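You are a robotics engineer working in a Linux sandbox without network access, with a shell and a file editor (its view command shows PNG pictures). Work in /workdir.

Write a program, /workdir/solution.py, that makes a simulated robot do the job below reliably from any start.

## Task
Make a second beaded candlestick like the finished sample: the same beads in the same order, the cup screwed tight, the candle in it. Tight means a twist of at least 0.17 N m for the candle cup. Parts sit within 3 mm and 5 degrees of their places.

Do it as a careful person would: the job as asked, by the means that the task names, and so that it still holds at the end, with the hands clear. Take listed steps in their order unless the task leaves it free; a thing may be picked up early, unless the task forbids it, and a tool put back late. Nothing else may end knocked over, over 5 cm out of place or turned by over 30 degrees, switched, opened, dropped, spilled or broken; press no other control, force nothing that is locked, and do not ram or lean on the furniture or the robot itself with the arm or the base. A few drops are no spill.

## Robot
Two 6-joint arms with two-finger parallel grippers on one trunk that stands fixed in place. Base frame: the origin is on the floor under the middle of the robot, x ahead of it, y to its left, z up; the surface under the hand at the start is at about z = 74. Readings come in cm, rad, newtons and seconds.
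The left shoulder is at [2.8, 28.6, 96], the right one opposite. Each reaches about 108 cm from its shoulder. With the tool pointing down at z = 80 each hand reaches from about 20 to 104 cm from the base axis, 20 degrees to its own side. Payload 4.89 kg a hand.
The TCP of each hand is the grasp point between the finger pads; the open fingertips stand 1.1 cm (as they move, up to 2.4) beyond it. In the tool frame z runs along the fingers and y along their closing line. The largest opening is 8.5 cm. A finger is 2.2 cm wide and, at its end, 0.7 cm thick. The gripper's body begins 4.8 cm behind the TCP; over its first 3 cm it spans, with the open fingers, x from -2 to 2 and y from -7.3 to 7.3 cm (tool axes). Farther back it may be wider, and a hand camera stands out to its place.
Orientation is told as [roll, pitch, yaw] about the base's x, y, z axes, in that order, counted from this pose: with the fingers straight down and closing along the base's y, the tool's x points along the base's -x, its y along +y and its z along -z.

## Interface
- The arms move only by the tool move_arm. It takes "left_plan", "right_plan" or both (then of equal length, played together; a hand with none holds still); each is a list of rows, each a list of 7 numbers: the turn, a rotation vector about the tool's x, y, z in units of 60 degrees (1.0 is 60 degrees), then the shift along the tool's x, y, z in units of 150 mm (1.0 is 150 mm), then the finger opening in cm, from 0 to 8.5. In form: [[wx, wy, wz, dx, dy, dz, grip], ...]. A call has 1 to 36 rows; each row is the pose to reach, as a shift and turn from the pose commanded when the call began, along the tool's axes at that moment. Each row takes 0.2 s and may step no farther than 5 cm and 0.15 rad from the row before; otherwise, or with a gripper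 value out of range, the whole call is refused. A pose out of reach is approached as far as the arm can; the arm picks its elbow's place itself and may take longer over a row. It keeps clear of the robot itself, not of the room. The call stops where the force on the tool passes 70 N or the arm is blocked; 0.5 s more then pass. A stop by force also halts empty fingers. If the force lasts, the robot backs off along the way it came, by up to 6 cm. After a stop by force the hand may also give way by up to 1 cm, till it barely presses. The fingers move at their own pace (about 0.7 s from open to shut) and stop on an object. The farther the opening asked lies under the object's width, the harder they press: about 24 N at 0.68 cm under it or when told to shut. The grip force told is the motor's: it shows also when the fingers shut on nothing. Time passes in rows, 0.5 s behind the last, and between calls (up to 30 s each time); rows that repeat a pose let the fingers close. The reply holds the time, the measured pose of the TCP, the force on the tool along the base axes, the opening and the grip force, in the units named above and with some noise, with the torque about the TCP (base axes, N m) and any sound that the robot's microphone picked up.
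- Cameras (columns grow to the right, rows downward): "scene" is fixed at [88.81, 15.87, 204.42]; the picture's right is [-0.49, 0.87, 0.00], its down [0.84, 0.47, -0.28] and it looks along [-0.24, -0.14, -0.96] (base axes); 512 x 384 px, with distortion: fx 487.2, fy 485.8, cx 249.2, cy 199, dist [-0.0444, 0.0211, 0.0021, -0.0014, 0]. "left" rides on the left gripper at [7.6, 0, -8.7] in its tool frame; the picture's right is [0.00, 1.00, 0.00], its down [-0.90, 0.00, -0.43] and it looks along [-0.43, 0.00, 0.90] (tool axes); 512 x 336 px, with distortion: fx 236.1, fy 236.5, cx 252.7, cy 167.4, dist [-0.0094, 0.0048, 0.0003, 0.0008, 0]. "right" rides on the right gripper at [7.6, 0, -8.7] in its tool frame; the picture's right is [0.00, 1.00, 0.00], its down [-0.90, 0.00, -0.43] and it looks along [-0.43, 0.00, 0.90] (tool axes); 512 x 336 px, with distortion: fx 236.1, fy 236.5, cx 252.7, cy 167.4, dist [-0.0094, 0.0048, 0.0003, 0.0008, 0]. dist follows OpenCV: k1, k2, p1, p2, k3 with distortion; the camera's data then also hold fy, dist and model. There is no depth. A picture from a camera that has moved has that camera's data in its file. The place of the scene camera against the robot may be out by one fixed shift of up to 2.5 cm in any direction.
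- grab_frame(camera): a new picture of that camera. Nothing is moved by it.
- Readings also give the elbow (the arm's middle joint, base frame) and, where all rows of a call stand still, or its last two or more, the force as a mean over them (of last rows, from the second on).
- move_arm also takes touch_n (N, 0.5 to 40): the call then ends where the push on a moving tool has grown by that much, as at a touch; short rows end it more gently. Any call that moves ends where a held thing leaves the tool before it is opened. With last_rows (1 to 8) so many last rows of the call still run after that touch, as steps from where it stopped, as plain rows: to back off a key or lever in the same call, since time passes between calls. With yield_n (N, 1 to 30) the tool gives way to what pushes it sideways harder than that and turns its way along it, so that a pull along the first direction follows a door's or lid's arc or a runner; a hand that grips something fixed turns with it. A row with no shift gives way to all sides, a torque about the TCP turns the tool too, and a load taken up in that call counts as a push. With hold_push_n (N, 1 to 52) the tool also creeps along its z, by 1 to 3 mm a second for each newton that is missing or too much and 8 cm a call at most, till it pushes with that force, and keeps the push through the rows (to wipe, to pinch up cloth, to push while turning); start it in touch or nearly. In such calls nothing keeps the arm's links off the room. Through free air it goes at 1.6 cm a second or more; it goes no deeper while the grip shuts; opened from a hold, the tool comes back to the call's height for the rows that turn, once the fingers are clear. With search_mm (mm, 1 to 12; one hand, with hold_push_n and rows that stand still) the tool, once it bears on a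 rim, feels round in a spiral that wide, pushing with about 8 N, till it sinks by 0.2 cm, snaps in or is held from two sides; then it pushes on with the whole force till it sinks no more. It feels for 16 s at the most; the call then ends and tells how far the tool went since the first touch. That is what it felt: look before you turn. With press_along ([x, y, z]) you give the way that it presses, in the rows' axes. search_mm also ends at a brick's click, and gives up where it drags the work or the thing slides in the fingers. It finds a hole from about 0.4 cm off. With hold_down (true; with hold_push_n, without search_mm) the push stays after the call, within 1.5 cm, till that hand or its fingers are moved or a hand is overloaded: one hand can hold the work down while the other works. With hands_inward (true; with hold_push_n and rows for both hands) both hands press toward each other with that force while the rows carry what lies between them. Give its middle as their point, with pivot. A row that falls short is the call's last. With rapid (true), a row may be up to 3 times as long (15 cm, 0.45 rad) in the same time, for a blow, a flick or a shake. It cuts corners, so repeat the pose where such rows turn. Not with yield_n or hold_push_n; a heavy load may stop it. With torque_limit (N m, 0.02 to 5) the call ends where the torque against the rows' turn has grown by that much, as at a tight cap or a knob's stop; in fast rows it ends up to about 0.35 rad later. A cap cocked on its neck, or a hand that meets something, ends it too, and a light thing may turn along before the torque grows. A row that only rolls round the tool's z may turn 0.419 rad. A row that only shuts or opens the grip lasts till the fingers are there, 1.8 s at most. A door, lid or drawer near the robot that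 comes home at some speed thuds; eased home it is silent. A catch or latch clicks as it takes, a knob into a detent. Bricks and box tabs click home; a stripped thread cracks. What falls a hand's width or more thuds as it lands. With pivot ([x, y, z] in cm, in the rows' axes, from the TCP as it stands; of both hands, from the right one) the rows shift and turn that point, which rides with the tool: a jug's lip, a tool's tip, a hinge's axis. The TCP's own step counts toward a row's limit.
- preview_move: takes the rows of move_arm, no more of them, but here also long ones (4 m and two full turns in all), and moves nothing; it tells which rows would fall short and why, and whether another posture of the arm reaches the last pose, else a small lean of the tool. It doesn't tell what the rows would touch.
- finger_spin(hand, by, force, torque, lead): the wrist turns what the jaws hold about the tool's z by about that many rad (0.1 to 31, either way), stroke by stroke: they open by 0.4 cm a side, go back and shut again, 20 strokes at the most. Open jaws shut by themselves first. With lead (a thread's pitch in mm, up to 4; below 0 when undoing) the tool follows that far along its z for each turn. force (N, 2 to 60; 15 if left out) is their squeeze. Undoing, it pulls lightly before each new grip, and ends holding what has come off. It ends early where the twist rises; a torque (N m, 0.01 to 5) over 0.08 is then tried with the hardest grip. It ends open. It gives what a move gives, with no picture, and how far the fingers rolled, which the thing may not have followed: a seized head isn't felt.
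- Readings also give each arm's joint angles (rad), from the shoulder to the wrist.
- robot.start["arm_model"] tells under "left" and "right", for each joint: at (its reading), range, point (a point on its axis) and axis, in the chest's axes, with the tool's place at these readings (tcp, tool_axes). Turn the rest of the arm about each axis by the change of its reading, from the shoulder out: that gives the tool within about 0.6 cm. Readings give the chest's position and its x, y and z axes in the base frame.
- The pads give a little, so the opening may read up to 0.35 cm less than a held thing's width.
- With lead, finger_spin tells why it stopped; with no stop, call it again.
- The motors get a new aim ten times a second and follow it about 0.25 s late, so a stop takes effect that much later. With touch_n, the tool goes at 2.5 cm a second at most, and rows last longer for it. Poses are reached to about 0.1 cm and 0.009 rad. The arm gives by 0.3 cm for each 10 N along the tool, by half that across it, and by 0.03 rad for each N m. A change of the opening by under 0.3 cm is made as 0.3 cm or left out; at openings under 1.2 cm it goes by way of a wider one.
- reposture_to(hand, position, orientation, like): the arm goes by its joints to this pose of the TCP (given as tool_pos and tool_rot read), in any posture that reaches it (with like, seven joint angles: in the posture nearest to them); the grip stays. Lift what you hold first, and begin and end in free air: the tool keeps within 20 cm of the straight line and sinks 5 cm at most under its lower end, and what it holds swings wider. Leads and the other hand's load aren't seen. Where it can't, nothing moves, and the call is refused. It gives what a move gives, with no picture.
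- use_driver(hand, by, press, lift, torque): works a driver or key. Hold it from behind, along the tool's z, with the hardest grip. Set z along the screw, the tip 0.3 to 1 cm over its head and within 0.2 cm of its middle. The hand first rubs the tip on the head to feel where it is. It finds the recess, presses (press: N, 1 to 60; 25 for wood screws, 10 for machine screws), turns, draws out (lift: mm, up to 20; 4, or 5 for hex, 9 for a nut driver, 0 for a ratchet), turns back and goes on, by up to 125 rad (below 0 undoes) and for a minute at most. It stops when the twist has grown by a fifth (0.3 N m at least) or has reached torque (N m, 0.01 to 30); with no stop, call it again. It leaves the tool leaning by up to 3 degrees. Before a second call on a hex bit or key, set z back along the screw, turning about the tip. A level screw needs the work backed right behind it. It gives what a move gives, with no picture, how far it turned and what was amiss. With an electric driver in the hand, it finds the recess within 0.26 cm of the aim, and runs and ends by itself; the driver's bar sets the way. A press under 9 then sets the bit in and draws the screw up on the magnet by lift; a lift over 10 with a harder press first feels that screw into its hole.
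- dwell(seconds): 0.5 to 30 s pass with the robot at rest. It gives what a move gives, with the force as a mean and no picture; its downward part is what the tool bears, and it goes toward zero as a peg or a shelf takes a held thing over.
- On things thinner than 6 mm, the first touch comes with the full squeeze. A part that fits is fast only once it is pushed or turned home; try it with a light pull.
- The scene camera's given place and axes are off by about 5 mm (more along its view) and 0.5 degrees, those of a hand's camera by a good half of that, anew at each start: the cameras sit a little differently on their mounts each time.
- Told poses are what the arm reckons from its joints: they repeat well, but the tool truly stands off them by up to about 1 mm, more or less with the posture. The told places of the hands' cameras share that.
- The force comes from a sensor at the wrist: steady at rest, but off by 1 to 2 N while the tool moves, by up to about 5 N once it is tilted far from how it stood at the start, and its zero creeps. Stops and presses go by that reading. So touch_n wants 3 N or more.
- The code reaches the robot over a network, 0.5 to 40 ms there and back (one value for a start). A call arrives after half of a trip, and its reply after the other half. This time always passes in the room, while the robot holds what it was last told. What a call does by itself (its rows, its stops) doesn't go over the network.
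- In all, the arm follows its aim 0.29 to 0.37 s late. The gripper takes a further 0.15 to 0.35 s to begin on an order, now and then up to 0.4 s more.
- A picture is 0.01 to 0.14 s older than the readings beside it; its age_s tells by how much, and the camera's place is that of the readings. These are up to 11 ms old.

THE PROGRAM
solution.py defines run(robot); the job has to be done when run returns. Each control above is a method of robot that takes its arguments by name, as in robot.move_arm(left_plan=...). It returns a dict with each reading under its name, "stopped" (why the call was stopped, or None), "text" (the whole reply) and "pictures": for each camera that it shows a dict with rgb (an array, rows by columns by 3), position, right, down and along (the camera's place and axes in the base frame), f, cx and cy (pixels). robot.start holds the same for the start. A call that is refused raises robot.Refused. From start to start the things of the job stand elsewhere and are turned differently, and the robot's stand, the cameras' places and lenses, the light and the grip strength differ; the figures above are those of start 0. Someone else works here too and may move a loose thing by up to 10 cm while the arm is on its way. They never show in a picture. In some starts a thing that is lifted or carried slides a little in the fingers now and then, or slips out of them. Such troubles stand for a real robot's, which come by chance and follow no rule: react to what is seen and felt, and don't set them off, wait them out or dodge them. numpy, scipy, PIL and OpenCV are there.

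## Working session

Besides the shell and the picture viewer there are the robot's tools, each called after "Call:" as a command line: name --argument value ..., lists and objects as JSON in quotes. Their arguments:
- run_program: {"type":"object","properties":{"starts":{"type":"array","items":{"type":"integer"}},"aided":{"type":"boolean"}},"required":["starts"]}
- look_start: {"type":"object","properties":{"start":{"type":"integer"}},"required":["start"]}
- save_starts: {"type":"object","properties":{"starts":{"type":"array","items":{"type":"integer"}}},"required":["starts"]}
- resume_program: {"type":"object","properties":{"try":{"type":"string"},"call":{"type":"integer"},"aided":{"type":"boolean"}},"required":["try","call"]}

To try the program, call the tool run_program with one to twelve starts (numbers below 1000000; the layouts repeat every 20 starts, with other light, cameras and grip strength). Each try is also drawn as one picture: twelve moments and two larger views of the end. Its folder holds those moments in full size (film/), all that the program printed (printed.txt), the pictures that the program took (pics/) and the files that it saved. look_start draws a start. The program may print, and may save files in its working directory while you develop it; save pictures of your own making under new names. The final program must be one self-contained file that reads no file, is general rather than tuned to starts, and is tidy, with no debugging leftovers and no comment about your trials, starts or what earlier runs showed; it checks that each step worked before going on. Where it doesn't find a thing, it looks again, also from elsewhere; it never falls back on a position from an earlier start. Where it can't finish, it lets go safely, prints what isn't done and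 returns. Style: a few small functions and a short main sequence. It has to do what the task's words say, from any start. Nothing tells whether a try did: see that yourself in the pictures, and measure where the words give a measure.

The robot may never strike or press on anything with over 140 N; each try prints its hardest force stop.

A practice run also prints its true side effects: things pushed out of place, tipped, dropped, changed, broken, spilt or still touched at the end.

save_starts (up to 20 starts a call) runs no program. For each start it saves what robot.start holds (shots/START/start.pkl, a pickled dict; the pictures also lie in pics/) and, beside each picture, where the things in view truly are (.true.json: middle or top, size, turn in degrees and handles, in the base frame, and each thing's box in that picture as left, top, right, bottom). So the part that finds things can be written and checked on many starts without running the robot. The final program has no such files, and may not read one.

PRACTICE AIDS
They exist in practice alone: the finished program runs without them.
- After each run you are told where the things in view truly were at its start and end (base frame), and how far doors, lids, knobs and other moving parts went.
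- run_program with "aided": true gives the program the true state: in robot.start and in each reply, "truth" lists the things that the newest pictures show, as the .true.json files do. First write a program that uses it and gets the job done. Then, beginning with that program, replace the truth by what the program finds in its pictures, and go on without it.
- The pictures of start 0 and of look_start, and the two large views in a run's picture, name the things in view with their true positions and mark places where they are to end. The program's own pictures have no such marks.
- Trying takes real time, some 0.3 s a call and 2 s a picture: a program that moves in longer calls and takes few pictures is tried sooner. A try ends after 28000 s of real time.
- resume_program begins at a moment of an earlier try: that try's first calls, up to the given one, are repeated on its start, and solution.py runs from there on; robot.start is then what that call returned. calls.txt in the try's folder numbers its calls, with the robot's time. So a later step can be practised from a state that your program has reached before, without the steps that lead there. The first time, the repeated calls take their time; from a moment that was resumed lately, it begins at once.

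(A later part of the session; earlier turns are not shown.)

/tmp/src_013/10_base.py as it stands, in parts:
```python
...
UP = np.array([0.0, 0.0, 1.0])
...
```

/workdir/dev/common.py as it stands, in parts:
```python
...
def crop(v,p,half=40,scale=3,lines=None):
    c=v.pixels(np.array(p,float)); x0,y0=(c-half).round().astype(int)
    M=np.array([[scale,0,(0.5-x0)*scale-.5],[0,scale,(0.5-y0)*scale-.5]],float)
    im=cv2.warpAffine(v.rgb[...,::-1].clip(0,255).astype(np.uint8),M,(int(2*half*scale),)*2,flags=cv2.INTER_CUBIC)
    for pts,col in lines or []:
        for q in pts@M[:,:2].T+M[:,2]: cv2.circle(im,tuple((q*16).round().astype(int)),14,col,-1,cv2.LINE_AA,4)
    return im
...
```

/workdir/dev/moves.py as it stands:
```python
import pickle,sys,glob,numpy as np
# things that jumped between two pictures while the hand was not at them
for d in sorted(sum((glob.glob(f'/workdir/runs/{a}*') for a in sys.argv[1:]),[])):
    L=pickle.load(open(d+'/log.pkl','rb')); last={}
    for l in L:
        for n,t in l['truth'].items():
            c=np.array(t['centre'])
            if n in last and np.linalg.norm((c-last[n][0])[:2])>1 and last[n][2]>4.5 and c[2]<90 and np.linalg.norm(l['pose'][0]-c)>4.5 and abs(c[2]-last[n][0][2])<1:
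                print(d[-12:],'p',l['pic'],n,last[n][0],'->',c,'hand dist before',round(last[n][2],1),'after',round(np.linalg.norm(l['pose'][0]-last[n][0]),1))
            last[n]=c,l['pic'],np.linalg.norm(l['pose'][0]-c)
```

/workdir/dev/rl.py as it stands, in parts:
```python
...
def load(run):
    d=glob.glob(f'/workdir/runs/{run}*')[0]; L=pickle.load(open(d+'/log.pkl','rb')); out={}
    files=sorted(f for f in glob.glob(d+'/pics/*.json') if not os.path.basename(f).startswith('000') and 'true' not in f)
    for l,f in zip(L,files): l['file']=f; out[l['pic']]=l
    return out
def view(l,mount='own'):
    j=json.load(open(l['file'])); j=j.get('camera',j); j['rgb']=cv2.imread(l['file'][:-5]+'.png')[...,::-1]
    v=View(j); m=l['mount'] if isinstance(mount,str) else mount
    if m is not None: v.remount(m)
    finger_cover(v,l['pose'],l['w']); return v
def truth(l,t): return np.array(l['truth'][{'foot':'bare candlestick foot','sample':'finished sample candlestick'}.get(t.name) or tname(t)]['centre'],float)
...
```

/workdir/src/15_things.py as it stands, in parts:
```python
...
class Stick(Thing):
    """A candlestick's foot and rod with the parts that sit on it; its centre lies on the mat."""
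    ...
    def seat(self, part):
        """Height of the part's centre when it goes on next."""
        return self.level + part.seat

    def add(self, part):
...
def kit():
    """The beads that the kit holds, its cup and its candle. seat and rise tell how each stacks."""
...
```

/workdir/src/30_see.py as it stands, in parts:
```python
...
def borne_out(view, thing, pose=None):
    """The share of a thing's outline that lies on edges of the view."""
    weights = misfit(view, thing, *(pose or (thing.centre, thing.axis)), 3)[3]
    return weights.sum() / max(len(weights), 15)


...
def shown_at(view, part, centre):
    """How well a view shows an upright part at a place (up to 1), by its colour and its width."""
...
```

Call:
resume_program --try "014_start525" --call 398 --aided true

```text
start 525: the program ran to its end; ended at 854 s after 29 calls; force stops 0; side effects: none; picture: runs/021_start525/film.png
truly, at the start (base frame, cm): bare candlestick foot middle [63.3, 6.3, 83.3], turned -174.0 degrees; black disc bead middle [49.3, -3.8, 75.2], turned 44.0 degrees; teal round bead middle [67.9, 26.9, 75.8], turned 66.0 degrees; small yellow bead middle [65.1, 22.1, 75.5], turned -123.0 degrees; white barrel bead middle [54.8, -15.6, 75.3], turned -59.0 degrees; pink disc bead middle [87.1, 15.1, 75.0], turned 89.0 degrees; purple round bead middle [48.1, 1.7, 75.8], turned 33.0 degrees; small orange bead middle [74.7, 12.4, 75.5], turned 55.0 degrees; white disc bead middle [76.1, 35.6, 74.6], turned -144.0 degrees; candle middle [49.0, -13.8, 78.9], turned 44.0 degrees; candle cup middle [57.5, -7.0, 76.4], turned 35.0 degrees; finished sample candlestick middle [73.0, -18.1, 88.0], turned -133.0 degrees; small green bead middle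 [44.1, -8.8, 75.5], turned 44.0 degrees; grey bead board middle [46.7, -6.3, 75.0], turned -136.0 degrees; red round bead middle [72.8, 17.6, 75.8], turned 45.0 degrees; beige bead board middle [75.3, 20.1, 74.6], turned -135.0 degrees
truly, at the end (base frame, cm): bare candlestick foot middle [55.8, 12.3, 83.3], turned -177.0 degrees; black disc bead middle [55.8, 12.3, 77.0], turned 34.0 degrees; teal round bead middle [55.8, 12.3, 78.9], turned 34.0 degrees; small yellow bead middle [55.8, 12.2, 81.1], turned -155.0 degrees; pink disc bead middle [55.7, 12.2, 85.3], turned 119.0 degrees; purple round bead middle [55.8, 12.3, 87.2], turned 73.0 degrees; white disc bead middle [55.8, 12.3, 91.0], turned -166.0 degrees; candle middle [49.0, -13.8, 78.9], turned 44.0 degrees; candle cup middle [55.8, 12.3, 93.5], turned 39.0 degrees; red round bead middle [72.8, 17.6, 75.8], turned 45.0 degrees; grey bead board middle [46.7, -6.3, 75.0], turned -136.0 degrees; beige bead board middle [75.3, 20.1, 74.6], turned -135.0 degrees; small green bead middle [44.1, -8.8, 75.5], turned 44.0 degrees; finished sample candlestick middle [73.0, -18.1, 88.0], turned -133.0 degrees
31 0.12 730.6 ['fingers rolled: 18.326', 'strokes: 7'] [55.78, 12.25, 95.88] [87.0, -177.0]
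31 0.12 778.8 ['fingers rolled: 6.65', 'strokes: 5', 'stopped: the twist at the wrist rose to the torque asked for'] [55.8, 12.25, 95.89] [52.0, -177.0]
0.5 0.12 791.6 ['fingers rolled: 0.0', 'strokes: 2', 'stopped: the twist at the wrist rose to the torque asked for'] [55.8, 12.25, 95.9] [50.0, -177.0]
0.5 0.16 804.6 ['fingers rolled: 0.0', 'strokes: 2', 'stopped: the twist at the wrist rose to the torque asked for'] [55.8, 12.24, 95.92] [43.0, -177.0]
0.5 0.2 818.2 ['fingers rolled: 0.0', 'strokes: 2', 'stopped: the twist at the wrist rose to the torque asked for'] [55.8, 12.24, 95.92] [41.0, -177.0]
0.5 0.2 831.0 ['fingers rolled: 0.0', 'strokes: 2', 'stopped: the twist at the wrist rose to the torque asked for'] [55.8, 12.23, 95.93] [41.0, -177.0]
0.5 0.25 838.3 ['fingers rolled: 0.506', 'strokes: 1'] [55.78, 12.22, 95.93] [40.0, -177.0]
0.5 0.32 845.2 ['fingers rolled: 0.506', 'strokes: 1'] [55.79, 12.26, 95.93] [39.0, -177.0]
0.5 0.32 851.9 ['fingers rolled: 0.506', 'strokes: 1'] [55.75, 12.24, 95.93] [39.0, -177.0]
```

```bash
cd /workdir && for s in 24 34; do grep -B6 -A16 "check_hold FAILED" runs/014_start5$s/notes.txt | cut -c1-220; echo; done; grep -B28 -A14 "FAILED the pink" runs/014_start525/notes.txt | cut -c1-220; python3 dev/moves.py 014
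```

```text
 240.5 c143 p48 locate ('left', 'purple round bead [50.72, 10.1, 75.77] tilt 1.4 err [0.02, 0.1, -0.03] true tilt 0', np.float64(1.19), 0.84)
 240.5 c143 p48 best_grasp ('yaw -22 pitch 0 off', [0.0, 0.0, 1.61])
 242.9 c145 p49 measure ('purple round bead [50.72, 10.08, 75.95] tilt 2.0 err [0.02, 0.08, 0.15] true tilt 0', [0.76, 0.84])
 242.9 c145 p49 best_grasp ('yaw -22 pitch 0 off', [0.0, 0.0, 1.61])
 250.9 c150 p50 pick_up ('purple round bead [50.87, 10.1, 75.81] tilt 0.1 err [0.07, -0.0, -3.99] true tilt 2', 'offset', [-0.07, 0.05, 1.6], 'stem', [0.0, -0.0, -1.0], 2.89)
 253.8 c152 p51 check_hold FAILED the purple round bead has slid in the fingers
 253.8 c152 p51 aim FAILED the purple round bead has slid in the fingers
 263.1 c157 p51 let_go [74.63, 9.7, 81.42]
 263.1 c157 p51 set_down [74.63, 9.7, 81.42]
 270.9 c161 p53 locate ('left', 'purple round bead [74.51, 9.31, 75.47] tilt 2.0 err [0.01, 0.01, 0.27] true tilt 0', np.float64(1.22), 0.9)
 270.9 c161 p53 best_grasp ('yaw 82 pitch 0 off', [0.0, 0.0, 1.61])
 273.3 c163 p54 measure ('purple round bead [74.51, 9.31, 75.44] tilt 2.0 err [0.31, -7.99, 0.24] true tilt 0', [0.9, 0.01])
 273.3 c163 p54 pick_up FAILED the purple round bead is not where it was seen
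 298.6 c174 p59 calibrate ('right', [-0.016, 0.382, 0.051, 0.005, 0.001, -0.003], 'foot [60.74, 18.93, 74.0] tilt 0.0 err [0.04, -0.07] true tilt 0')
 310.9 c179 p61 locate ('right', 'purple round bead [74.26, 17.26, 75.4] tilt 2.1 err [0.06, -0.04, 0.2] true tilt 0', np.float64(1.22), 0.92)
 310.9 c179 p61 best_grasp ('yaw -83 pitch 0 off', [0.0, 0.0, 1.61])
 313.6 c181 p62 measure ('purple round bead [74.27, 17.25, 75.22] tilt 1.9 err [0.07, -0.05, 0.02] true tilt 0', [0.85, 0.83])
 313.6 c181 p62 best_grasp ('yaw -83 pitch 0 off', [0.0, 0.0, 1.61])
 321.8 c186 p63 pick_up ('purple round bead [74.27, 17.21, 75.17] tilt 0.1 err [0.07, -0.09, -4.13] true tilt 0', 'offset', [-0.07, 0.05, 1.57], 'stem', [0.0, -0.0, -1.0], 2.83)
 324.4 c188 p64 check_hold ([0.01, -0.05, -0.03], 0.83)
 326.4 c190 p65 check_hold ([-0.0, -0.03, 0.01], 0.86)
 326.4 c190 p65 aim ('purple round bead [62.2, 18.67, 96.67] tilt 0.3 err [0.1, -0.13, -0.03] true tilt 1', 'foot [60.79, 18.88, 74.0] tilt 0.0 err [0.09, -0.12] true tilt 0', 'offset', [-0.07, 0.02, 1.58], 'stem', [-0.0


 357.5 c200 p64 locate ('right', 'purple round bead [47.56, -13.0, 75.72] tilt 1.1 err [0.06, 0.0, -0.08] true tilt 0', np.float64(1.23), 0.81)
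 357.5 c200 p64 best_grasp ('yaw -0 pitch 0 off', [0.0, 0.0, 1.61])
 359.9 c202 p65 measure ('purple round bead [47.55, -13.02, 75.89] tilt 1.6 err [0.05, -0.02, 0.09] true tilt 0', [0.78, 0.78])
 359.9 c202 p65 best_grasp ('yaw -0 pitch 0 off', [0.0, 0.0, 1.61])
 368.1 c207 p66 pick_up ('purple round bead [47.58, -13.03, 75.81] tilt 0.1 err [-0.02, -0.03, -4.09] true tilt 0', 'offset', [-0.07, -0.03, 1.59], 'stem', [-0.0, 0.0, -1.0], 2.88)
 371.7 c209 p67 check_hold FAILED the purple round bead has slid in the fingers
 371.7 c209 p67 aim FAILED the purple round bead has slid in the fingers
 381.7 c214 p67 let_go [63.76, -17.8, 81.27]
 381.7 c214 p67 set_down [63.76, -17.8, 81.27]
 396.1 c219 p69 locate ('left', 'purple round bead [63.74, -18.12, 75.47] tilt 2.1 err [-0.06, -0.12, 0.27] true tilt 0', np.float64(1.22), 0.85)
 396.1 c219 p69 best_grasp ('yaw 53 pitch 0 off', [0.0, 0.0, 1.61])
 398.5 c221 p70 measure ('purple round bead [63.73, -18.11, 75.38] tilt 1.7 err [-0.07, -0.11, 0.18] true tilt 0', [0.8, 0.68])
 398.5 c221 p70 best_grasp ('yaw 53 pitch 0 off', [0.0, 0.0, 1.61])
 406.9 c226 p71 pick_up ('purple round bead [63.69, -18.03, 75.29] tilt 0.1 err [-0.11, -0.03, -4.01] true tilt 0', 'offset', [-0.1, 0.06, 1.59], 'stem', [0.0, -0.0, -1.0], 2.88)
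 409.6 c228 p72 check_hold ([0.03, 0.02, -0.07], 0.7)
 411.7 c230 p73 check_hold ([0.03, 0.0, -0.09], 0.67)
 411.7 c230 p73 aim ('purple round bead [59.45, -2.44, 96.83] tilt 1.2 err [-0.15, -0.04, 0.13] true tilt 0', 'foot [58.75, -4.05, 74.0] tilt 0.0 err [-0.15, -0.05] true tilt 0', 'offset', [-0.06, 0.07, 1.49], 'stem', [-
 418.7 c233 p73 feel ([58.75, -4.12, 95.21], 1.24, [0.5, -0.1, -0.1])
 425.0 c236 p73 let_go [58.75, -4.11, 98.22]
 429.0 c238 p74 shown_at ('purple round bead', 0.99)
 429.0 c238 p74 shows_on_stick ('purple round bead', True)
 429.0 c238 p74 add purple round bead DONE

014_start522 p 71 white disc bead [94.3 11.  74.6] -> [98.2  3.6 74.6] hand dist before 10.2 after 5.9
014_start524 p 54 purple round bead [74.5  9.3 75.2] -> [74.2 17.3 75.2] hand dist before 10.3 after 6.0
014_start525 p 4 bare candlestick foot [63.3  6.3 83.3] -> [55.8 12.2 83.3] hand dist before 23.8 after 13.7
014_start535 p 36 teal round bead [91.5  6.6 75.2] -> [96.9  6.4 75.2] hand dist before 10.3 after 6.1
014_start535 p 104 bare candlestick foot [63.  -8.8 83.3] -> [61.9 -7.2 83.3] hand dist before 16.3 after 46.8
014_start535 p 104 black disc bead [63.  -8.8 77. ] -> [61.9 -7.2 77. ] hand dist before 22.6 after 53.0
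014_start535 p 104 teal round bead [63.  -8.8 78.9] -> [61.9 -7.1 78.9] hand dist before 20.7 after 51.1
014_start535 p 104 small yellow bead [62.9 -8.8 81.1] -> [62.  -7.2 81.1] hand dist before 18.5 after 49.0
014_start535 p 104 white barrel bead [63.  -8.8 83.4] -> [61.9 -7.2 83.4] hand dist before 16.2 after 46.7
014_start535 p 104 pink disc bead [63.  -8.8 85.3] -> [61.9 -7.2 85.3] hand dist before 14.3 after 44.8
014_start535 p 104 purple round bead [63.  -8.7 87.2] -> [61.9 -7.2 87.2] hand dist before 12.4 after 42.9
014_start535 p 104 small orange bead [62.9 -8.7 89.4] -> [61.9 -7.2 89.4] hand dist before 10.2 after 40.8
```

```bash
cd /workdir && python3 - <<'E'
import re,glob,numpy as np,collections
H=[];S=collections.defaultdict(list);N=[]
for f in sorted(glob.glob('runs/014*/notes.txt')):
    n=0;row=[]
    for l in open(f):
        if 'check_hold ([' in l:
            h=eval(l.split('check_hold ')[1]); H.append([np.linalg.norm(h[0]),h[1]])
        if 'shown_at' in l: a,b=eval(l.split('shown_at ')[1]); S[a].append(b)
        if ' aim (' in l: n=0
        if ' feel (' in l: n+=1
        if 'DONE' in l: row.append(n)
    print(f[9:17],row)
H=np.array(H); print(np.percentile(H,[1,5,50,90,97,99,100],axis=0).round(2).T)
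for k,v in S.items(): print(k,sorted(v))
E
```

```text
start520 [1, 1, 1, 1, 1, 1, 1, 1, 2, 2]
start521 []
start522 [1, 1, 1, 1, 1, 1, 1, 1, 2, 1]
start524 [1, 1, 1, 1, 1, 1, 1, 1, 2, 1]
start525 [1, 1, 1, 1, 1, 1, 1, 1]
start526 [1, 1, 1, 1, 1, 1, 2, 1, 2, 1]
start527 [1, 1, 1, 1, 1, 1, 1, 1, 2, 1]
start529 [1, 1, 1, 1, 1, 1, 1, 1, 2, 1]
start531 [1, 1, 1, 1, 1, 1, 2, 1, 6, 1]
start534 [1, 1, 1, 1, 1, 1, 1, 1, 2, 1]
start535 [1, 1, 1, 1, 1, 1, 1, 1]
start538 [1, 1, 1, 1, 1, 1, 1, 1, 2, 1]
[[0.01 0.02 0.05 0.1  0.14 0.19 0.21]
 [0.5  0.57 0.78 0.86 0.9  0.91 0.92]]
black disc bead [0.2, 0.39, 0.45, 0.49, 0.52, 0.53, 0.53, 0.54, 0.55, 0.56, 0.59, 0.68]
teal round bead [0.99, 0.99, 0.99, 0.99, 0.99, 0.99, 0.99, 0.99, 0.99, 0.99, 0.99]
yellow small bead [0.99, 0.99, 0.99, 0.99, 0.99, 0.99, 0.99, 0.99, 0.99, 1.0, 1.0]
white barrel bead [0.64, 0.65, 0.7, 0.74, 0.76, 0.78, 0.79, 0.79, 0.81, 0.83, 0.91]
pink disc bead [0.95, 0.96, 0.96, 0.96, 0.96, 0.96, 0.97, 0.97, 0.97, 0.97, 0.97]
purple round bead [0.99, 0.99, 0.99, 0.99, 0.99, 0.99, 1.0, 1.0, 1.0, 1.0, 1.0]
orange small bead [0.8, 0.86, 0.87, 0.88, 0.9, 0.92, 0.92, 0.98, 0.98, 0.98, 0.98]
white disc bead [0.63, 0.75, 0.77, 0.8, 0.8, 0.8, 0.83, 0.84, 0.86, 0.88, 0.89]
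cup [0.76, 0.77, 0.97, 0.97, 0.98, 0.98, 0.98, 0.98, 0.98]
candle [0.21, 0.36, 0.42, 0.46, 0.47, 0.5, 0.51, 0.52, 0.59, 0.68]
```

```bash
cd /workdir && sed -n '/white barrel bead DONE/,/pink disc bead DONE/p' runs/014_start525/notes.txt | cut -c1-250; sed -n '/white disc bead DONE/,/cup DONE/p' runs/014_start531/notes.txt | grep "aim\|feel\|check" | cut -c1-250; cat > dev/t15.py <<'E'
from rl import *
import re,collections
P=collections.defaultdict(list); A=collections.defaultdict(list); low=[]
for d in sorted(glob.glob('/workdir/runs/01[34]_*')):
    L=load(d.split('/')[-1])
    for line in open(d+'/notes.txt'):
        m=re.search(r' p(\d+) shows_on_stick \(.(.*)., True',line)
        if not m: continue
        l=L[int(m[1])]; v=view(l); b,cup,candle=kit(); s=Stick('foot'); s.centre=truth(l,s)*(1,1,0)+74*UP
        order=[b[k] for k in(0,3,6,9,2,4,7,1)]+[cup,candle]
        for i,p in enumerate(order):
            c=s.centre+UP*s.seat(p); s.add(p)
            if p.name==m[2]:
                sc=shown_at(v,p,c); P[p.name].append((sc,borne_out(v,p,(c,UP))))
                if sc<.45: low.append(crop(v,c,70,2))
                if i<9: q=order[i+1]; c=s.centre+UP*s.seat(q); A[q.name].append((shown_at(v,q,c),borne_out(v,q,(c,UP))))
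                break
for k in P: print(k,'present',np.percentile(P[k],[0,50],axis=0).T.round(2).tolist(),'absent',np.percentile(A[k],[50,100],axis=0).T.round(2).tolist() if A[k] else '')
low=low[:10]; low+=[low[0]*0]*(10-len(low))
cv2.imwrite('/tmp/a.png',np.vstack([np.hstack(low[:5]),np.hstack(low[5:])]))
E
cd dev; python3 t15.py
```

```text
 283.8 c153 p52 add white barrel bead DONE

 290.8 c157 p54 locate ('left', 'pink disc bead [87.07, 15.17, 75.05] tilt 12.4 err [-0.03, 0.07, 0.05] true tilt 16', np.float64(1.21), 0.9)
 290.8 c157 p54 best_grasp ('yaw -45 pitch 7 off', [0.55, 0.0, 1.59])
 294.8 c159 p55 measure ('pink disc bead [87.09, 15.17, 75.08] tilt 15.8 err [-0.01, 0.07, 0.08] true tilt 16', [0.85, 0.84])
 294.8 c159 p55 best_grasp ('yaw -45 pitch 7 off', [0.55, -0.0, 1.55])
 302.9 c164 p56 pick_up ('pink disc bead [87.1, 15.18, 75.06] tilt 16.0 err [-0.0, 0.08, -3.94] true tilt 17', 'offset', [0.53, 0.05, 1.6], 'stem', [-0.15, 0.01, -0.99], 3.8)
 312.9 c169 p56 let_go [82.82, 31.0, 80.23]
 312.9 c169 p56 set_down [82.82, 31.0, 80.23]
 319.3 c173 p58 locate ('left', 'pink disc bead [83.17, 31.1, 74.6] tilt 2.3 err [-0.03, 0.0, 0.0] true tilt 0', np.float64(1.17), 0.95)
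 319.3 c173 p58 best_grasp ('yaw -0 pitch 0 off', [0.0, 0.0, 1.82])
 321.7 c175 p59 measure ('pink disc bead [83.17, 31.11, 74.58] tilt 1.6 err [-0.03, 0.01, -0.02] true tilt 0', [0.94, 0.89])
 321.7 c175 p59 best_grasp ('yaw -0 pitch 0 off', [0.0, 0.0, 1.82])
 330.3 c180 p60 pick_up ('pink disc bead [83.16, 31.17, 74.62] tilt 0.3 err [-0.04, 0.07, -4.08] true tilt 0', 'offset', [-0.05, 0.04, 1.83], 'stem', [0.01, -0.0, -1.0], 3.8)
 333.6 c182 p61 check_hold ([0.01, -0.01, -0.02], 0.91)
 335.7 c184 p62 check_hold ([0.01, 0.01, -0.01], 0.9)
 335.7 c184 p62 aim ('pink disc bead [57.52, 12.77, 96.13] tilt 0.9 err [0.02, 0.07, -0.07] true tilt 1', 'foot [55.78, 12.25, 74.0] tilt 0.0 err [-0.02, 0.05] true tilt 0', 'offset', [-0.04, 0.05, 1.82], 'stem', [0.02, 0.0, -1.0])
 340.9 c187 p62 feel ([55.73, 12.22, 94.95], 0.11, [0.3, 0.9, 1.0])
 345.8 c191 p62 feel ([55.88, 12.22, 94.95], 0.09, [0.1, 0.5, 0.7])
 350.7 c195 p62 feel ([55.8, 12.35, 94.95], 0.09, [-0.3, -0.6, 0.9])
 355.9 c199 p62 feel ([55.65, 12.35, 94.95], 0.29, [0.7, -0.7, 0.0])
 360.8 c203 p62 feel ([55.58, 12.22, 94.95], 0.07, [1.4, 0.3, 1.0])
 365.8 c207 p62 feel ([55.65, 12.09, 94.95], 0.11, [0.8, 0.8, 0.9])
 370.8 c211 p62 feel ([55.8, 12.09, 94.95], 0.13, [0.9, 1.2, 0.0])
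 375.4 c215 p62 feel ([56.03, 12.22, 94.95], -0.05, [0.3, 0.4, 1.1])
 380.0 c219 p62 feel ([55.99, 12.37, 94.95], -0.02, [0.0, -0.1, 0.7])
 384.6 c223 p62 feel ([55.88, 12.48, 94.95], -0.05, [0.5, 0.4, 0.8])
 389.1 c227 p62 feel ([55.73, 12.52, 94.95], -0.06, [0.3, 0.6, 1.1])
 393.7 c231 p62 feel ([55.58, 12.48, 94.95], -0.07, [0.2, 0.1, 0.8])
 398.2 c235 p62 feel ([55.47, 12.37, 94.95], -0.05, [0.3, 0.1, 0.9])
 402.8 c239 p62 feel ([55.43, 12.22, 94.95], -0.07, [0.2, 0.8, 1.1])
 407.3 c243 p62 feel ([55.47, 12.07, 94.95], -0.06, [0.7, 0.4, 1.3])
 412.1 c247 p62 feel ([55.58, 11.96, 94.95], -0.07, [0.6, 0.5, 0.9])
 416.9 c251 p62 feel ([55.73, 11.92, 94.95], 0.0, [0.5, 1.3, 1.0])
 421.5 c255 p62 feel ([55.88, 11.96, 94.95], -0.05, [0.3, 0.2, 1.1])
 426.1 c259 p62 feel ([55.99, 12.07, 94.95], -0.05, [0.6, 0.3, 1.1])
 439.0 c266 p62 let_go [73.56, 2.69, 80.33]
 439.0 c266 p62 set_down [73.56, 2.69, 80.33]
 453.2 c271 p64 locate ('right', 'pink disc bead [73.56, 2.91, 74.6] tilt 2.5 err [-0.04, 0.21, 0.0] true tilt 0', np.float64(1.23), 0.94)
 453.2 c271 p64 best_grasp ('yaw 98 pitch 15 off', [-0.55, -0.0, 1.96])
 456.7 c273 p65 measure ('pink disc bead [73.55, 2.91, 74.6] tilt 3.3 err [-0.05, 0.21, -0.0] true tilt 0', [0.93, 0.88])
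 456.7 c273 p65 best_grasp ('yaw 98 pitch 15 off', [-0.55, -0.0, 1.96])
 465.2 c278 p66 pick_up ('pink disc bead [73.57, 2.86, 74.62] tilt 0.2 err [-0.03, 0.16, -3.98] true tilt 0', 'offset', [-0.55, -0.02, 1.94], 'stem', [0.26, 0.0, -0.97], 3.76)
 474.3 c283 p66 let_go [67.47, -0.16, 80.43]
 474.3 c283 p66 set_down [67.47, -0.16, 80.43]
 481.0 c287 p68 locate ('right', 'pink disc bead [67.62, -1.11, 74.58] tilt 4.0 err [0.02, 0.19, -0.02] true tilt 0', np.float64(1.21), 0.93)
 481.0 c287 p68 best_grasp ('yaw 60 pitch 0 off', [0.0, 0.0, 1.82])
 485.3 c289 p69 measure ('pink disc bead [67.63, -1.11, 74.58] tilt 1.2 err [0.03, 0.19, -0.02] true tilt 0', [0.89, 0.76])
 485.3 c289 p69 best_grasp ('yaw 60 pitch 0 off', [0.0, 0.0, 1.82])
 493.6 c294 p70 pick_up ('pink disc bead [67.62, -1.12, 74.61] tilt 0.1 err [0.02, 0.18, -4.09] true tilt 0', 'offset', [0.04, 0.01, 1.81], 'stem', [0.0, 0.0, -1.0], 3.76)
 496.5 c296 p71 check_hold ([0.01, -0.02, -0.01], 0.81)
 498.5 c298 p72 check_hold ([0.01, -0.01, -0.03], 0.79)
 498.5 c298 p72 aim ('pink disc bead [55.61, 14.02, 96.17] tilt 0.2 err [0.01, 0.12, -0.03] true tilt 0', 'foot [55.74, 12.37, 74.0] tilt 0.0 err [-0.06, 0.17] true tilt 0', 'offset', [0.05, -0.0, 1.77], 'stem', [0.0, -0.0, -1.0])
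 505.2 c301 p72 feel ([55.76, 12.41, 94.9], 1.34, [-1.4, 0.4, 0.2])
 511.4 c304 p72 let_go [55.77, 12.41, 97.89]
 513.9 c306 p73 shown_at ('pink disc bead', 0.96)
 513.9 c306 p73 shows_on_stick ('pink disc bead', True)
 513.9 c306 p73 add pink disc bead DONE
 538.3 c304 p94 check_hold ([0.06, -0.01, 0.02], 0.67)
 540.3 c306 p95 check_hold ([0.02, 0.0, -0.02], 0.73)
 540.3 c306 p95 aim ('cup [73.73, 10.52, 97.3] tilt 0.6 err [-0.07, 0.02, 0.2] true tilt 0', 'foot [71.98, 9.89, 74.0] tilt 0.0 err [-0.02, 0.09] true tilt 0', 'offset', [0.03, 0.01, 2.18], 'stem', [0.01, 0.01, -1.0])
 545.2 c309 p95 feel ([72.23, 10.42, 96.51], -0.27, [0.5, -0.3, 0.7])
 549.7 c313 p95 feel ([72.09, 9.89, 96.51], -0.07, [-0.6, -0.7, -0.1])
 554.0 c317 p95 feel ([72.24, 9.89, 96.51], -0.29, [-0.5, -0.1, 0.9])
 558.5 c321 p95 feel ([72.16, 10.02, 96.51], -0.17, [-0.4, -0.6, 0.2])
 562.8 c325 p95 feel ([72.01, 10.02, 96.51], -0.26, [-0.7, -1.6, -0.4])
 567.6 c329 p95 feel ([71.94, 9.89, 96.51], 0.23, [-0.1, -0.7, 0.0])
black disc bead present [[0.22, 0.62], [0.24, 0.47]] absent 
teal round bead present [[0.98, 0.99], [0.36, 0.6]] absent [[0.0, 0.0], [0.15, 0.19]]
yellow small bead present [[0.97, 0.99], [0.34, 0.6]] absent [[0.0, 0.0], [0.13, 0.2]]
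white barrel bead present [[0.54, 0.78], [0.3, 0.51]] absent [[0.0, 0.0], [0.08, 0.14]]
pink disc bead present [[0.95, 0.96], [0.34, 0.67]] absent [[0.0, 0.0], [0.06, 0.14]]
purple round bead present [[0.95, 0.99], [0.27, 0.55]] absent [[0.01, 0.02], [0.07, 0.12]]
orange small bead present [[0.81, 0.93], [0.26, 0.5]] absent [[0.0, 0.0], [0.14, 0.2]]
white disc bead present [[0.56, 0.83], [0.27, 0.64]] absent [[0.0, 0.04], [0.11, 0.16]]
cup present [[0.76, 0.98], [0.24, 0.44]] absent [[0.0, 0.0], [0.04, 0.1]]
candle present [[0.38, 0.48], [0.04, 0.33]] absent [[0.0, 0.0], [0.07, 0.21]]
```

View /tmp/a.png

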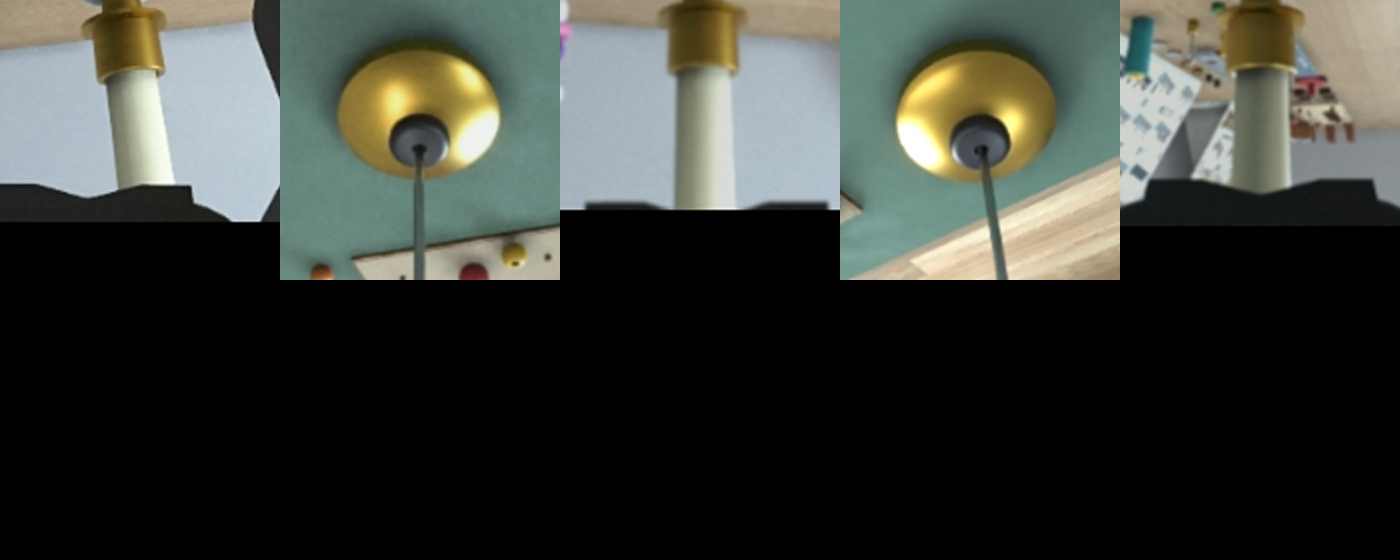

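```bash
cd /workdir && wc -l src/* && cat src/10_base.py src/15_things.py src/20_view.py
```

```text
   61 src/10_base.py
   83 src/15_things.py
   84 src/20_view.py
  208 src/30_see.py
  246 src/40_arm.py
  196 src/50_bench.py
  277 src/60_job.py
 1155 total
from functools import cached_property, lru_cache
from itertools import islice

import cv2
import numpy as np
from numpy.linalg import norm
from scipy.spatial.transform import Rotation

UP = np.array([0.0, 0.0, 1.0])
TOOL_DOWN = np.diag([-1.0, 1.0, -1.0])
OPEN = 8.5
TABLE, BOARD, PEG = 74.0, 74.6, 75.3
SETTLE = 2                      # rows at rest before a picture


class Failed(Exception):
    """A step that could not be done."""


def cheapest(costs, what):
    if not np.isfinite(costs).any():
        raise Failed(f"no {what}")
    return np.argmin(costs)


def unit(v):
    return v / (norm(v, axis=-1, keepdims=True) + 1e-12)


def turn(rotvec):
    return Rotation.from_rotvec(rotvec).as_matrix()


def rotvec(matrix):
    return Rotation.from_matrix(matrix).as_rotvec()


def swing(a, b):
    """The least rotation that turns the direction a to b."""
    axis = np.cross(a, b)
    return turn(unit(axis) * np.arctan2(norm(axis), a @ b))


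def apart(a, b):
    """Distance across the table."""
    return norm((a - b)[..., :2], axis=-1)


def dot(a, b):
    return (a * b).sum(-1)


def frame(axis):
    """A rotation whose z is the given axis."""
    x = unit(np.cross([0, 1, 0] if abs(axis[1]) < 0.9 else [1, 0, 0], axis))
    return np.stack([x, np.cross(axis, x), axis], 1)


def circle(count):
    angle = np.arange(count) * 2 * np.pi / count
    return np.stack([np.cos(angle), np.sin(angle), 0 * angle], 1)


# ---------------------------------------------------------------- things

class Thing:
    """A turned part. pieces are convex profiles of (radius, height), holes the rims of its bores."""

    def __init__(self, name, colour, pieces, holes=(), rests=(0,), neck=None):
        self.name, self.colour, self.holes = name, colour, list(holes)
        self.pieces = [np.array(piece, float) for piece in pieces]
        profile = np.concatenate(self.pieces)
        self.radius, self.bottom, self.top = profile[:, 0].max(), profile[:, 1].min(), profile[:, 1].max()
        self.rests = rests                  # the tilts, in degrees, at which it comes to rest
        self.waist = profile[profile[:, 0] == self.radius, 1].mean()
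        # Where to grip it, the better first: the width there and the level the fingertips go down to (None: the waist).
        self.holds = [neck] * bool(neck) + [(2 * self.radius, None)]
        self.width = self.holds[0][0]
        self.is_bead = name.endswith("bead")
        self.centre, self.axis, self.score = None, UP, 0.0      # score: how surely it was seen there

    def depth(self, axis):
        """How far its lowest point lies under its centre."""
        radius, height = np.concatenate(self.pieces).T
        return (radius * norm(axis[:2]) - height * axis[2]).max()

    def balls(self):
        """Balls (x, y, z, radius) that cover it."""
        spare = max(0.0, self.top - self.radius / 2)
        return np.array([[*(self.centre + along * self.axis), self.radius] for along in np.linspace(-spare, spare, 5)])

    def cylinders(self):
        """Upright cylinders (x, y, radius, top) that cover it."""
        if self.axis[2] < 0.9:
            return [(x, y, r, z + r) for x, y, z, r in self.balls()]
        return [(*self.centre[:2], piece[:, 0].max(), self.centre[2] + piece[:, 1].max()) for piece in self.pieces]


class Stick(Thing):
    """A candlestick's foot and rod with the parts that sit on it; its centre lies on the mat."""
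    DOME, TIP = 2.35, 18.53

    def __init__(self, name, stem=0.28, top=TIP):
        super().__init__(name, "yellow", [[(5.055, 0), (5.055, 1.37), (3, 2), (0.3, self.DOME)],
                                          [(stem, self.DOME), (stem, top - 0.1), (stem - 0.05, top)]])
        self.foot, self.dome = (Thing(name, "yellow", [self.pieces[0][first:]]) for first in (0, 1))
        self.parts, self.level = [], self.DOME

    def seat(self, part):
        """Height of the part's centre when it goes on next."""
        return self.level + part.seat

    def add(self, part):
        pieces = [piece + (0, self.seat(part)) for piece in part.pieces]
        self.level += part.rise
        rod = [np.maximum(self.pieces[-1], (0, self.level))] if part.is_bead else []
        self.pieces = self.pieces[:None if self.parts and not self.parts[-1].is_bead else -1] + pieces + rod
        self.top = max(self.top, pieces[-1][:, 1].max())
        self.parts.append(part)


def bead(colour, shape):
    height, half = {"disc": (1.3, [(1.893, 0.26), (1.85, 0.42), (1.72, 0.55), (1.54, 0.6)]),
                    "round": (2.5, [(1.435, 0), (1.41, 0.3), (1.31, 0.6), (1.13, 0.9), (0.84, 1.185)]),
                    "small": (1.9, [(1.138, 0), (1.115, 0.22), (1.05, 0.44), (0.93, 0.66), (0.73, 0.885)]),
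                    "barrel": (2.6, [(1.212, 0), (1.19, 0.32), (1.12, 0.63), (1.01, 0.95), (0.85, 1.26)])}[shape]
    end = half[-1][1] - 0.03
    part = Thing(f"{colour} {shape} bead", colour, [half + [(r, -z) for r, z in half]], [(0.38, end), (0.38, -end)],
                 (0, 90))
    part.seat, part.rise = height / 2, height
    return part


def kit():
    """The beads that the kit holds, its cup and its candle. seat and rise tell how each stacks."""
    beads = [bead(*kind.split()) for kind in (
        "black disc", "white disc", "pink disc", "teal round", "purple round", "red round",
        "yellow small", "orange small", "green small", "white barrel")]
    cup = Thing("cup", "yellow", [[(0.7, -1.8), (0.75, -1.75), (0.75, -0.8)], [(0.75, -0.8), (1.9, -0.45), (1.9, -0.31)],
                                  [(1.44, -0.31), (1.44, 1.7), (1.36, 1.78)]], [(1.135, 1.74), (0.3, -1.8)],
                (0, 102, 180), (2.88, 0.0))
    candle = Thing("candle", "cream", [[(1.05, -4.35), (1.05, 3.06), (0.3, 3.65)]], (), (0, 90), (2.1, -0.5))
    cup.seat, cup.rise, candle.seat, candle.rise = 1.8, 1.65, 4.35, 8.7
    return beads, cup, candle


# ---------------------------------------------------------------- pictures

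MAT_RGB = np.array([100, 133, 123], np.float32)
# red-green and green-blue tint, lightness, spread of the tints, spread of the lightness
COLOURS = {"mat": (-0.080, 0.026, -0.05, 0.014, 0.4), "beige": (0.010, 0.036, 0.3, 0.010, 0.35),
           "grey": (-0.025, -0.022, 0.05, 0.010, 0.25), "wood": (0.050, 0.055, 0.1, 0.020, 0.45),
           "black": (-0.022, -0.022, -0.75, 0.016, 0.3), "white": (-0.016, 0.000, 0.45, 0.010, 0.3),
           "cream": (-0.011, 0.039, 0.35, 0.009, 0.4), "yellow": (0.066, 0.200, -0.1, 0.040, 0.6),
           "orange": (0.180, 0.130, -0.1, 0.036, 0.5), "red": (0.290, -0.018, -0.3, 0.050, 0.5),
           "pink": (0.115, -0.068, 0.2, 0.026, 0.45), "purple": (0.078, -0.215, -0.15, 0.045, 0.5),
           "teal": (-0.245, -0.017, -0.15, 0.040, 0.5), "green": (-0.205, 0.125, -0.25, 0.040, 0.5)}


def mat_colour(rgb):
    """The mat's colour in a picture: the commonest of its greenish tints."""
    small = cv2.resize(rgb, None, fx=0.25, fy=0.25, interpolation=cv2.INTER_AREA).reshape(-1, 3)
    tone = np.log((small + 2) / MAT_RGB)
    tint = tone[:, [0, 2]] - tone[:, 1:2]
    weight = np.exp(-20 * np.maximum(tint.sum(1), 0)) * (tone[:, 1] > -0.8)
    count = np.histogram2d(*tint.T, bins=40, range=[(-0.4, 0.4)] * 2, weights=weight)[0]
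    peak = np.array(np.unravel_index(cv2.GaussianBlur(count, (0, 0), 1).argmax(), count.shape)) * 0.02 - 0.39
    near = (norm(tint - peak, axis=1) < 0.04) & (weight > 0)
    return np.median(small[near], 0) if near.mean() > 0.02 and abs(peak.sum()) < 0.2 else MAT_RGB


class View:
    """A picture, balanced on the mat, and its camera, whose right, down and along are the columns of axes."""

    def __init__(self, picture):
        rgb = np.asarray(picture["rgb"], np.float32)
        self.rgb = cv2.GaussianBlur(rgb * (MAT_RGB / mat_colour(rgb)), (0, 0), 0.5)
        self.eye = np.array(picture["position"], float)
        self.axes = np.array([picture["right"], picture["down"], picture["along"]], float).T
        self.focal = np.array([picture["f"], picture.get("fy", picture["f"])])
        self.middle = np.array([picture["cx"], picture["cy"]])
        self.dist = np.array(picture.get("dist", np.zeros(5)), float)
        self.clear = np.pad(np.ones(np.subtract(rgb.shape[:2], 6), np.float32), 3)

    def remount(self, change):
        """Shift and turn the camera along its own axes."""
        self.eye, self.axes = self.eye + self.axes @ change[:3], self.axes @ turn(change[3:])

    def pixels(self, points):
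        local = (points - self.eye) @ self.axes
        x, y = np.moveaxis(local[..., :2] / np.maximum(local[..., 2:], 0.5), -1, 0)
        k1, k2, p1, p2, k3 = self.dist
        r = np.minimum(x * x + y * y, 2.5)
        gain = 1 + r * (k1 + r * (k2 + r * k3)) + 2 * (p1 * y + p2 * x)
        return np.stack([x * gain + p2 * r, y * gain + p1 * r], -1) * self.focal + self.middle

    def cover(self, mask, points):
        """Blank the convex hull of the points in a mask."""
        hull = cv2.convexHull(self.pixels(points).round().astype(np.int32))
        cv2.polylines(cv2.fillConvexPoly(mask, hull, 0), [hull], True, 0, 3)

    @cached_property
    def likeness(self):
        """For each colour, how surely each pixel has it."""
        red, green, blue = cv2.split(self.rgb)
        total = red + green + blue + 30
        a, b, light = (red - green) / total, (green - blue) / total, np.log(total / 386)
        odds = {name: (1 + (((a - a0) ** 2 + (b - b0) ** 2) / tint ** 2 + ((light - light0) / shade) ** 2) / 8) ** -5
                / (tint * shade) for name, (a0, b0, light0, tint, shade) in COLOURS.items()}
        total = sum(odds.values())
        return {name: odd / total for name, odd in odds.items()}

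    @cached_property
    def mat_outline(self):
        mat = cv2.morphologyEx(np.uint8(self.likeness["mat"] > 0.9), cv2.MORPH_OPEN, np.ones((9, 9)))
        return cv2.convexHull(cv2.findNonZero(mat)) if mat.any() else np.zeros((1, 1, 2), np.int32)

    def on_mat(self, point):
        return cv2.pointPolygonTest(self.mat_outline, self.pixels(point).tolist(), True) > -8

    def at(self, image, points):
        return sample(image, self.pixels(points))


def sample(image, pixels):
    """Values of an image between its pixels; zero outside."""
    rows = np.ascontiguousarray(pixels, np.float32).reshape(-1, pixels.shape[-2], 2)
    return cv2.remap(image, rows, None, cv2.INTER_LINEAR).reshape(pixels.shape[:-1] + image.shape[2:])
```

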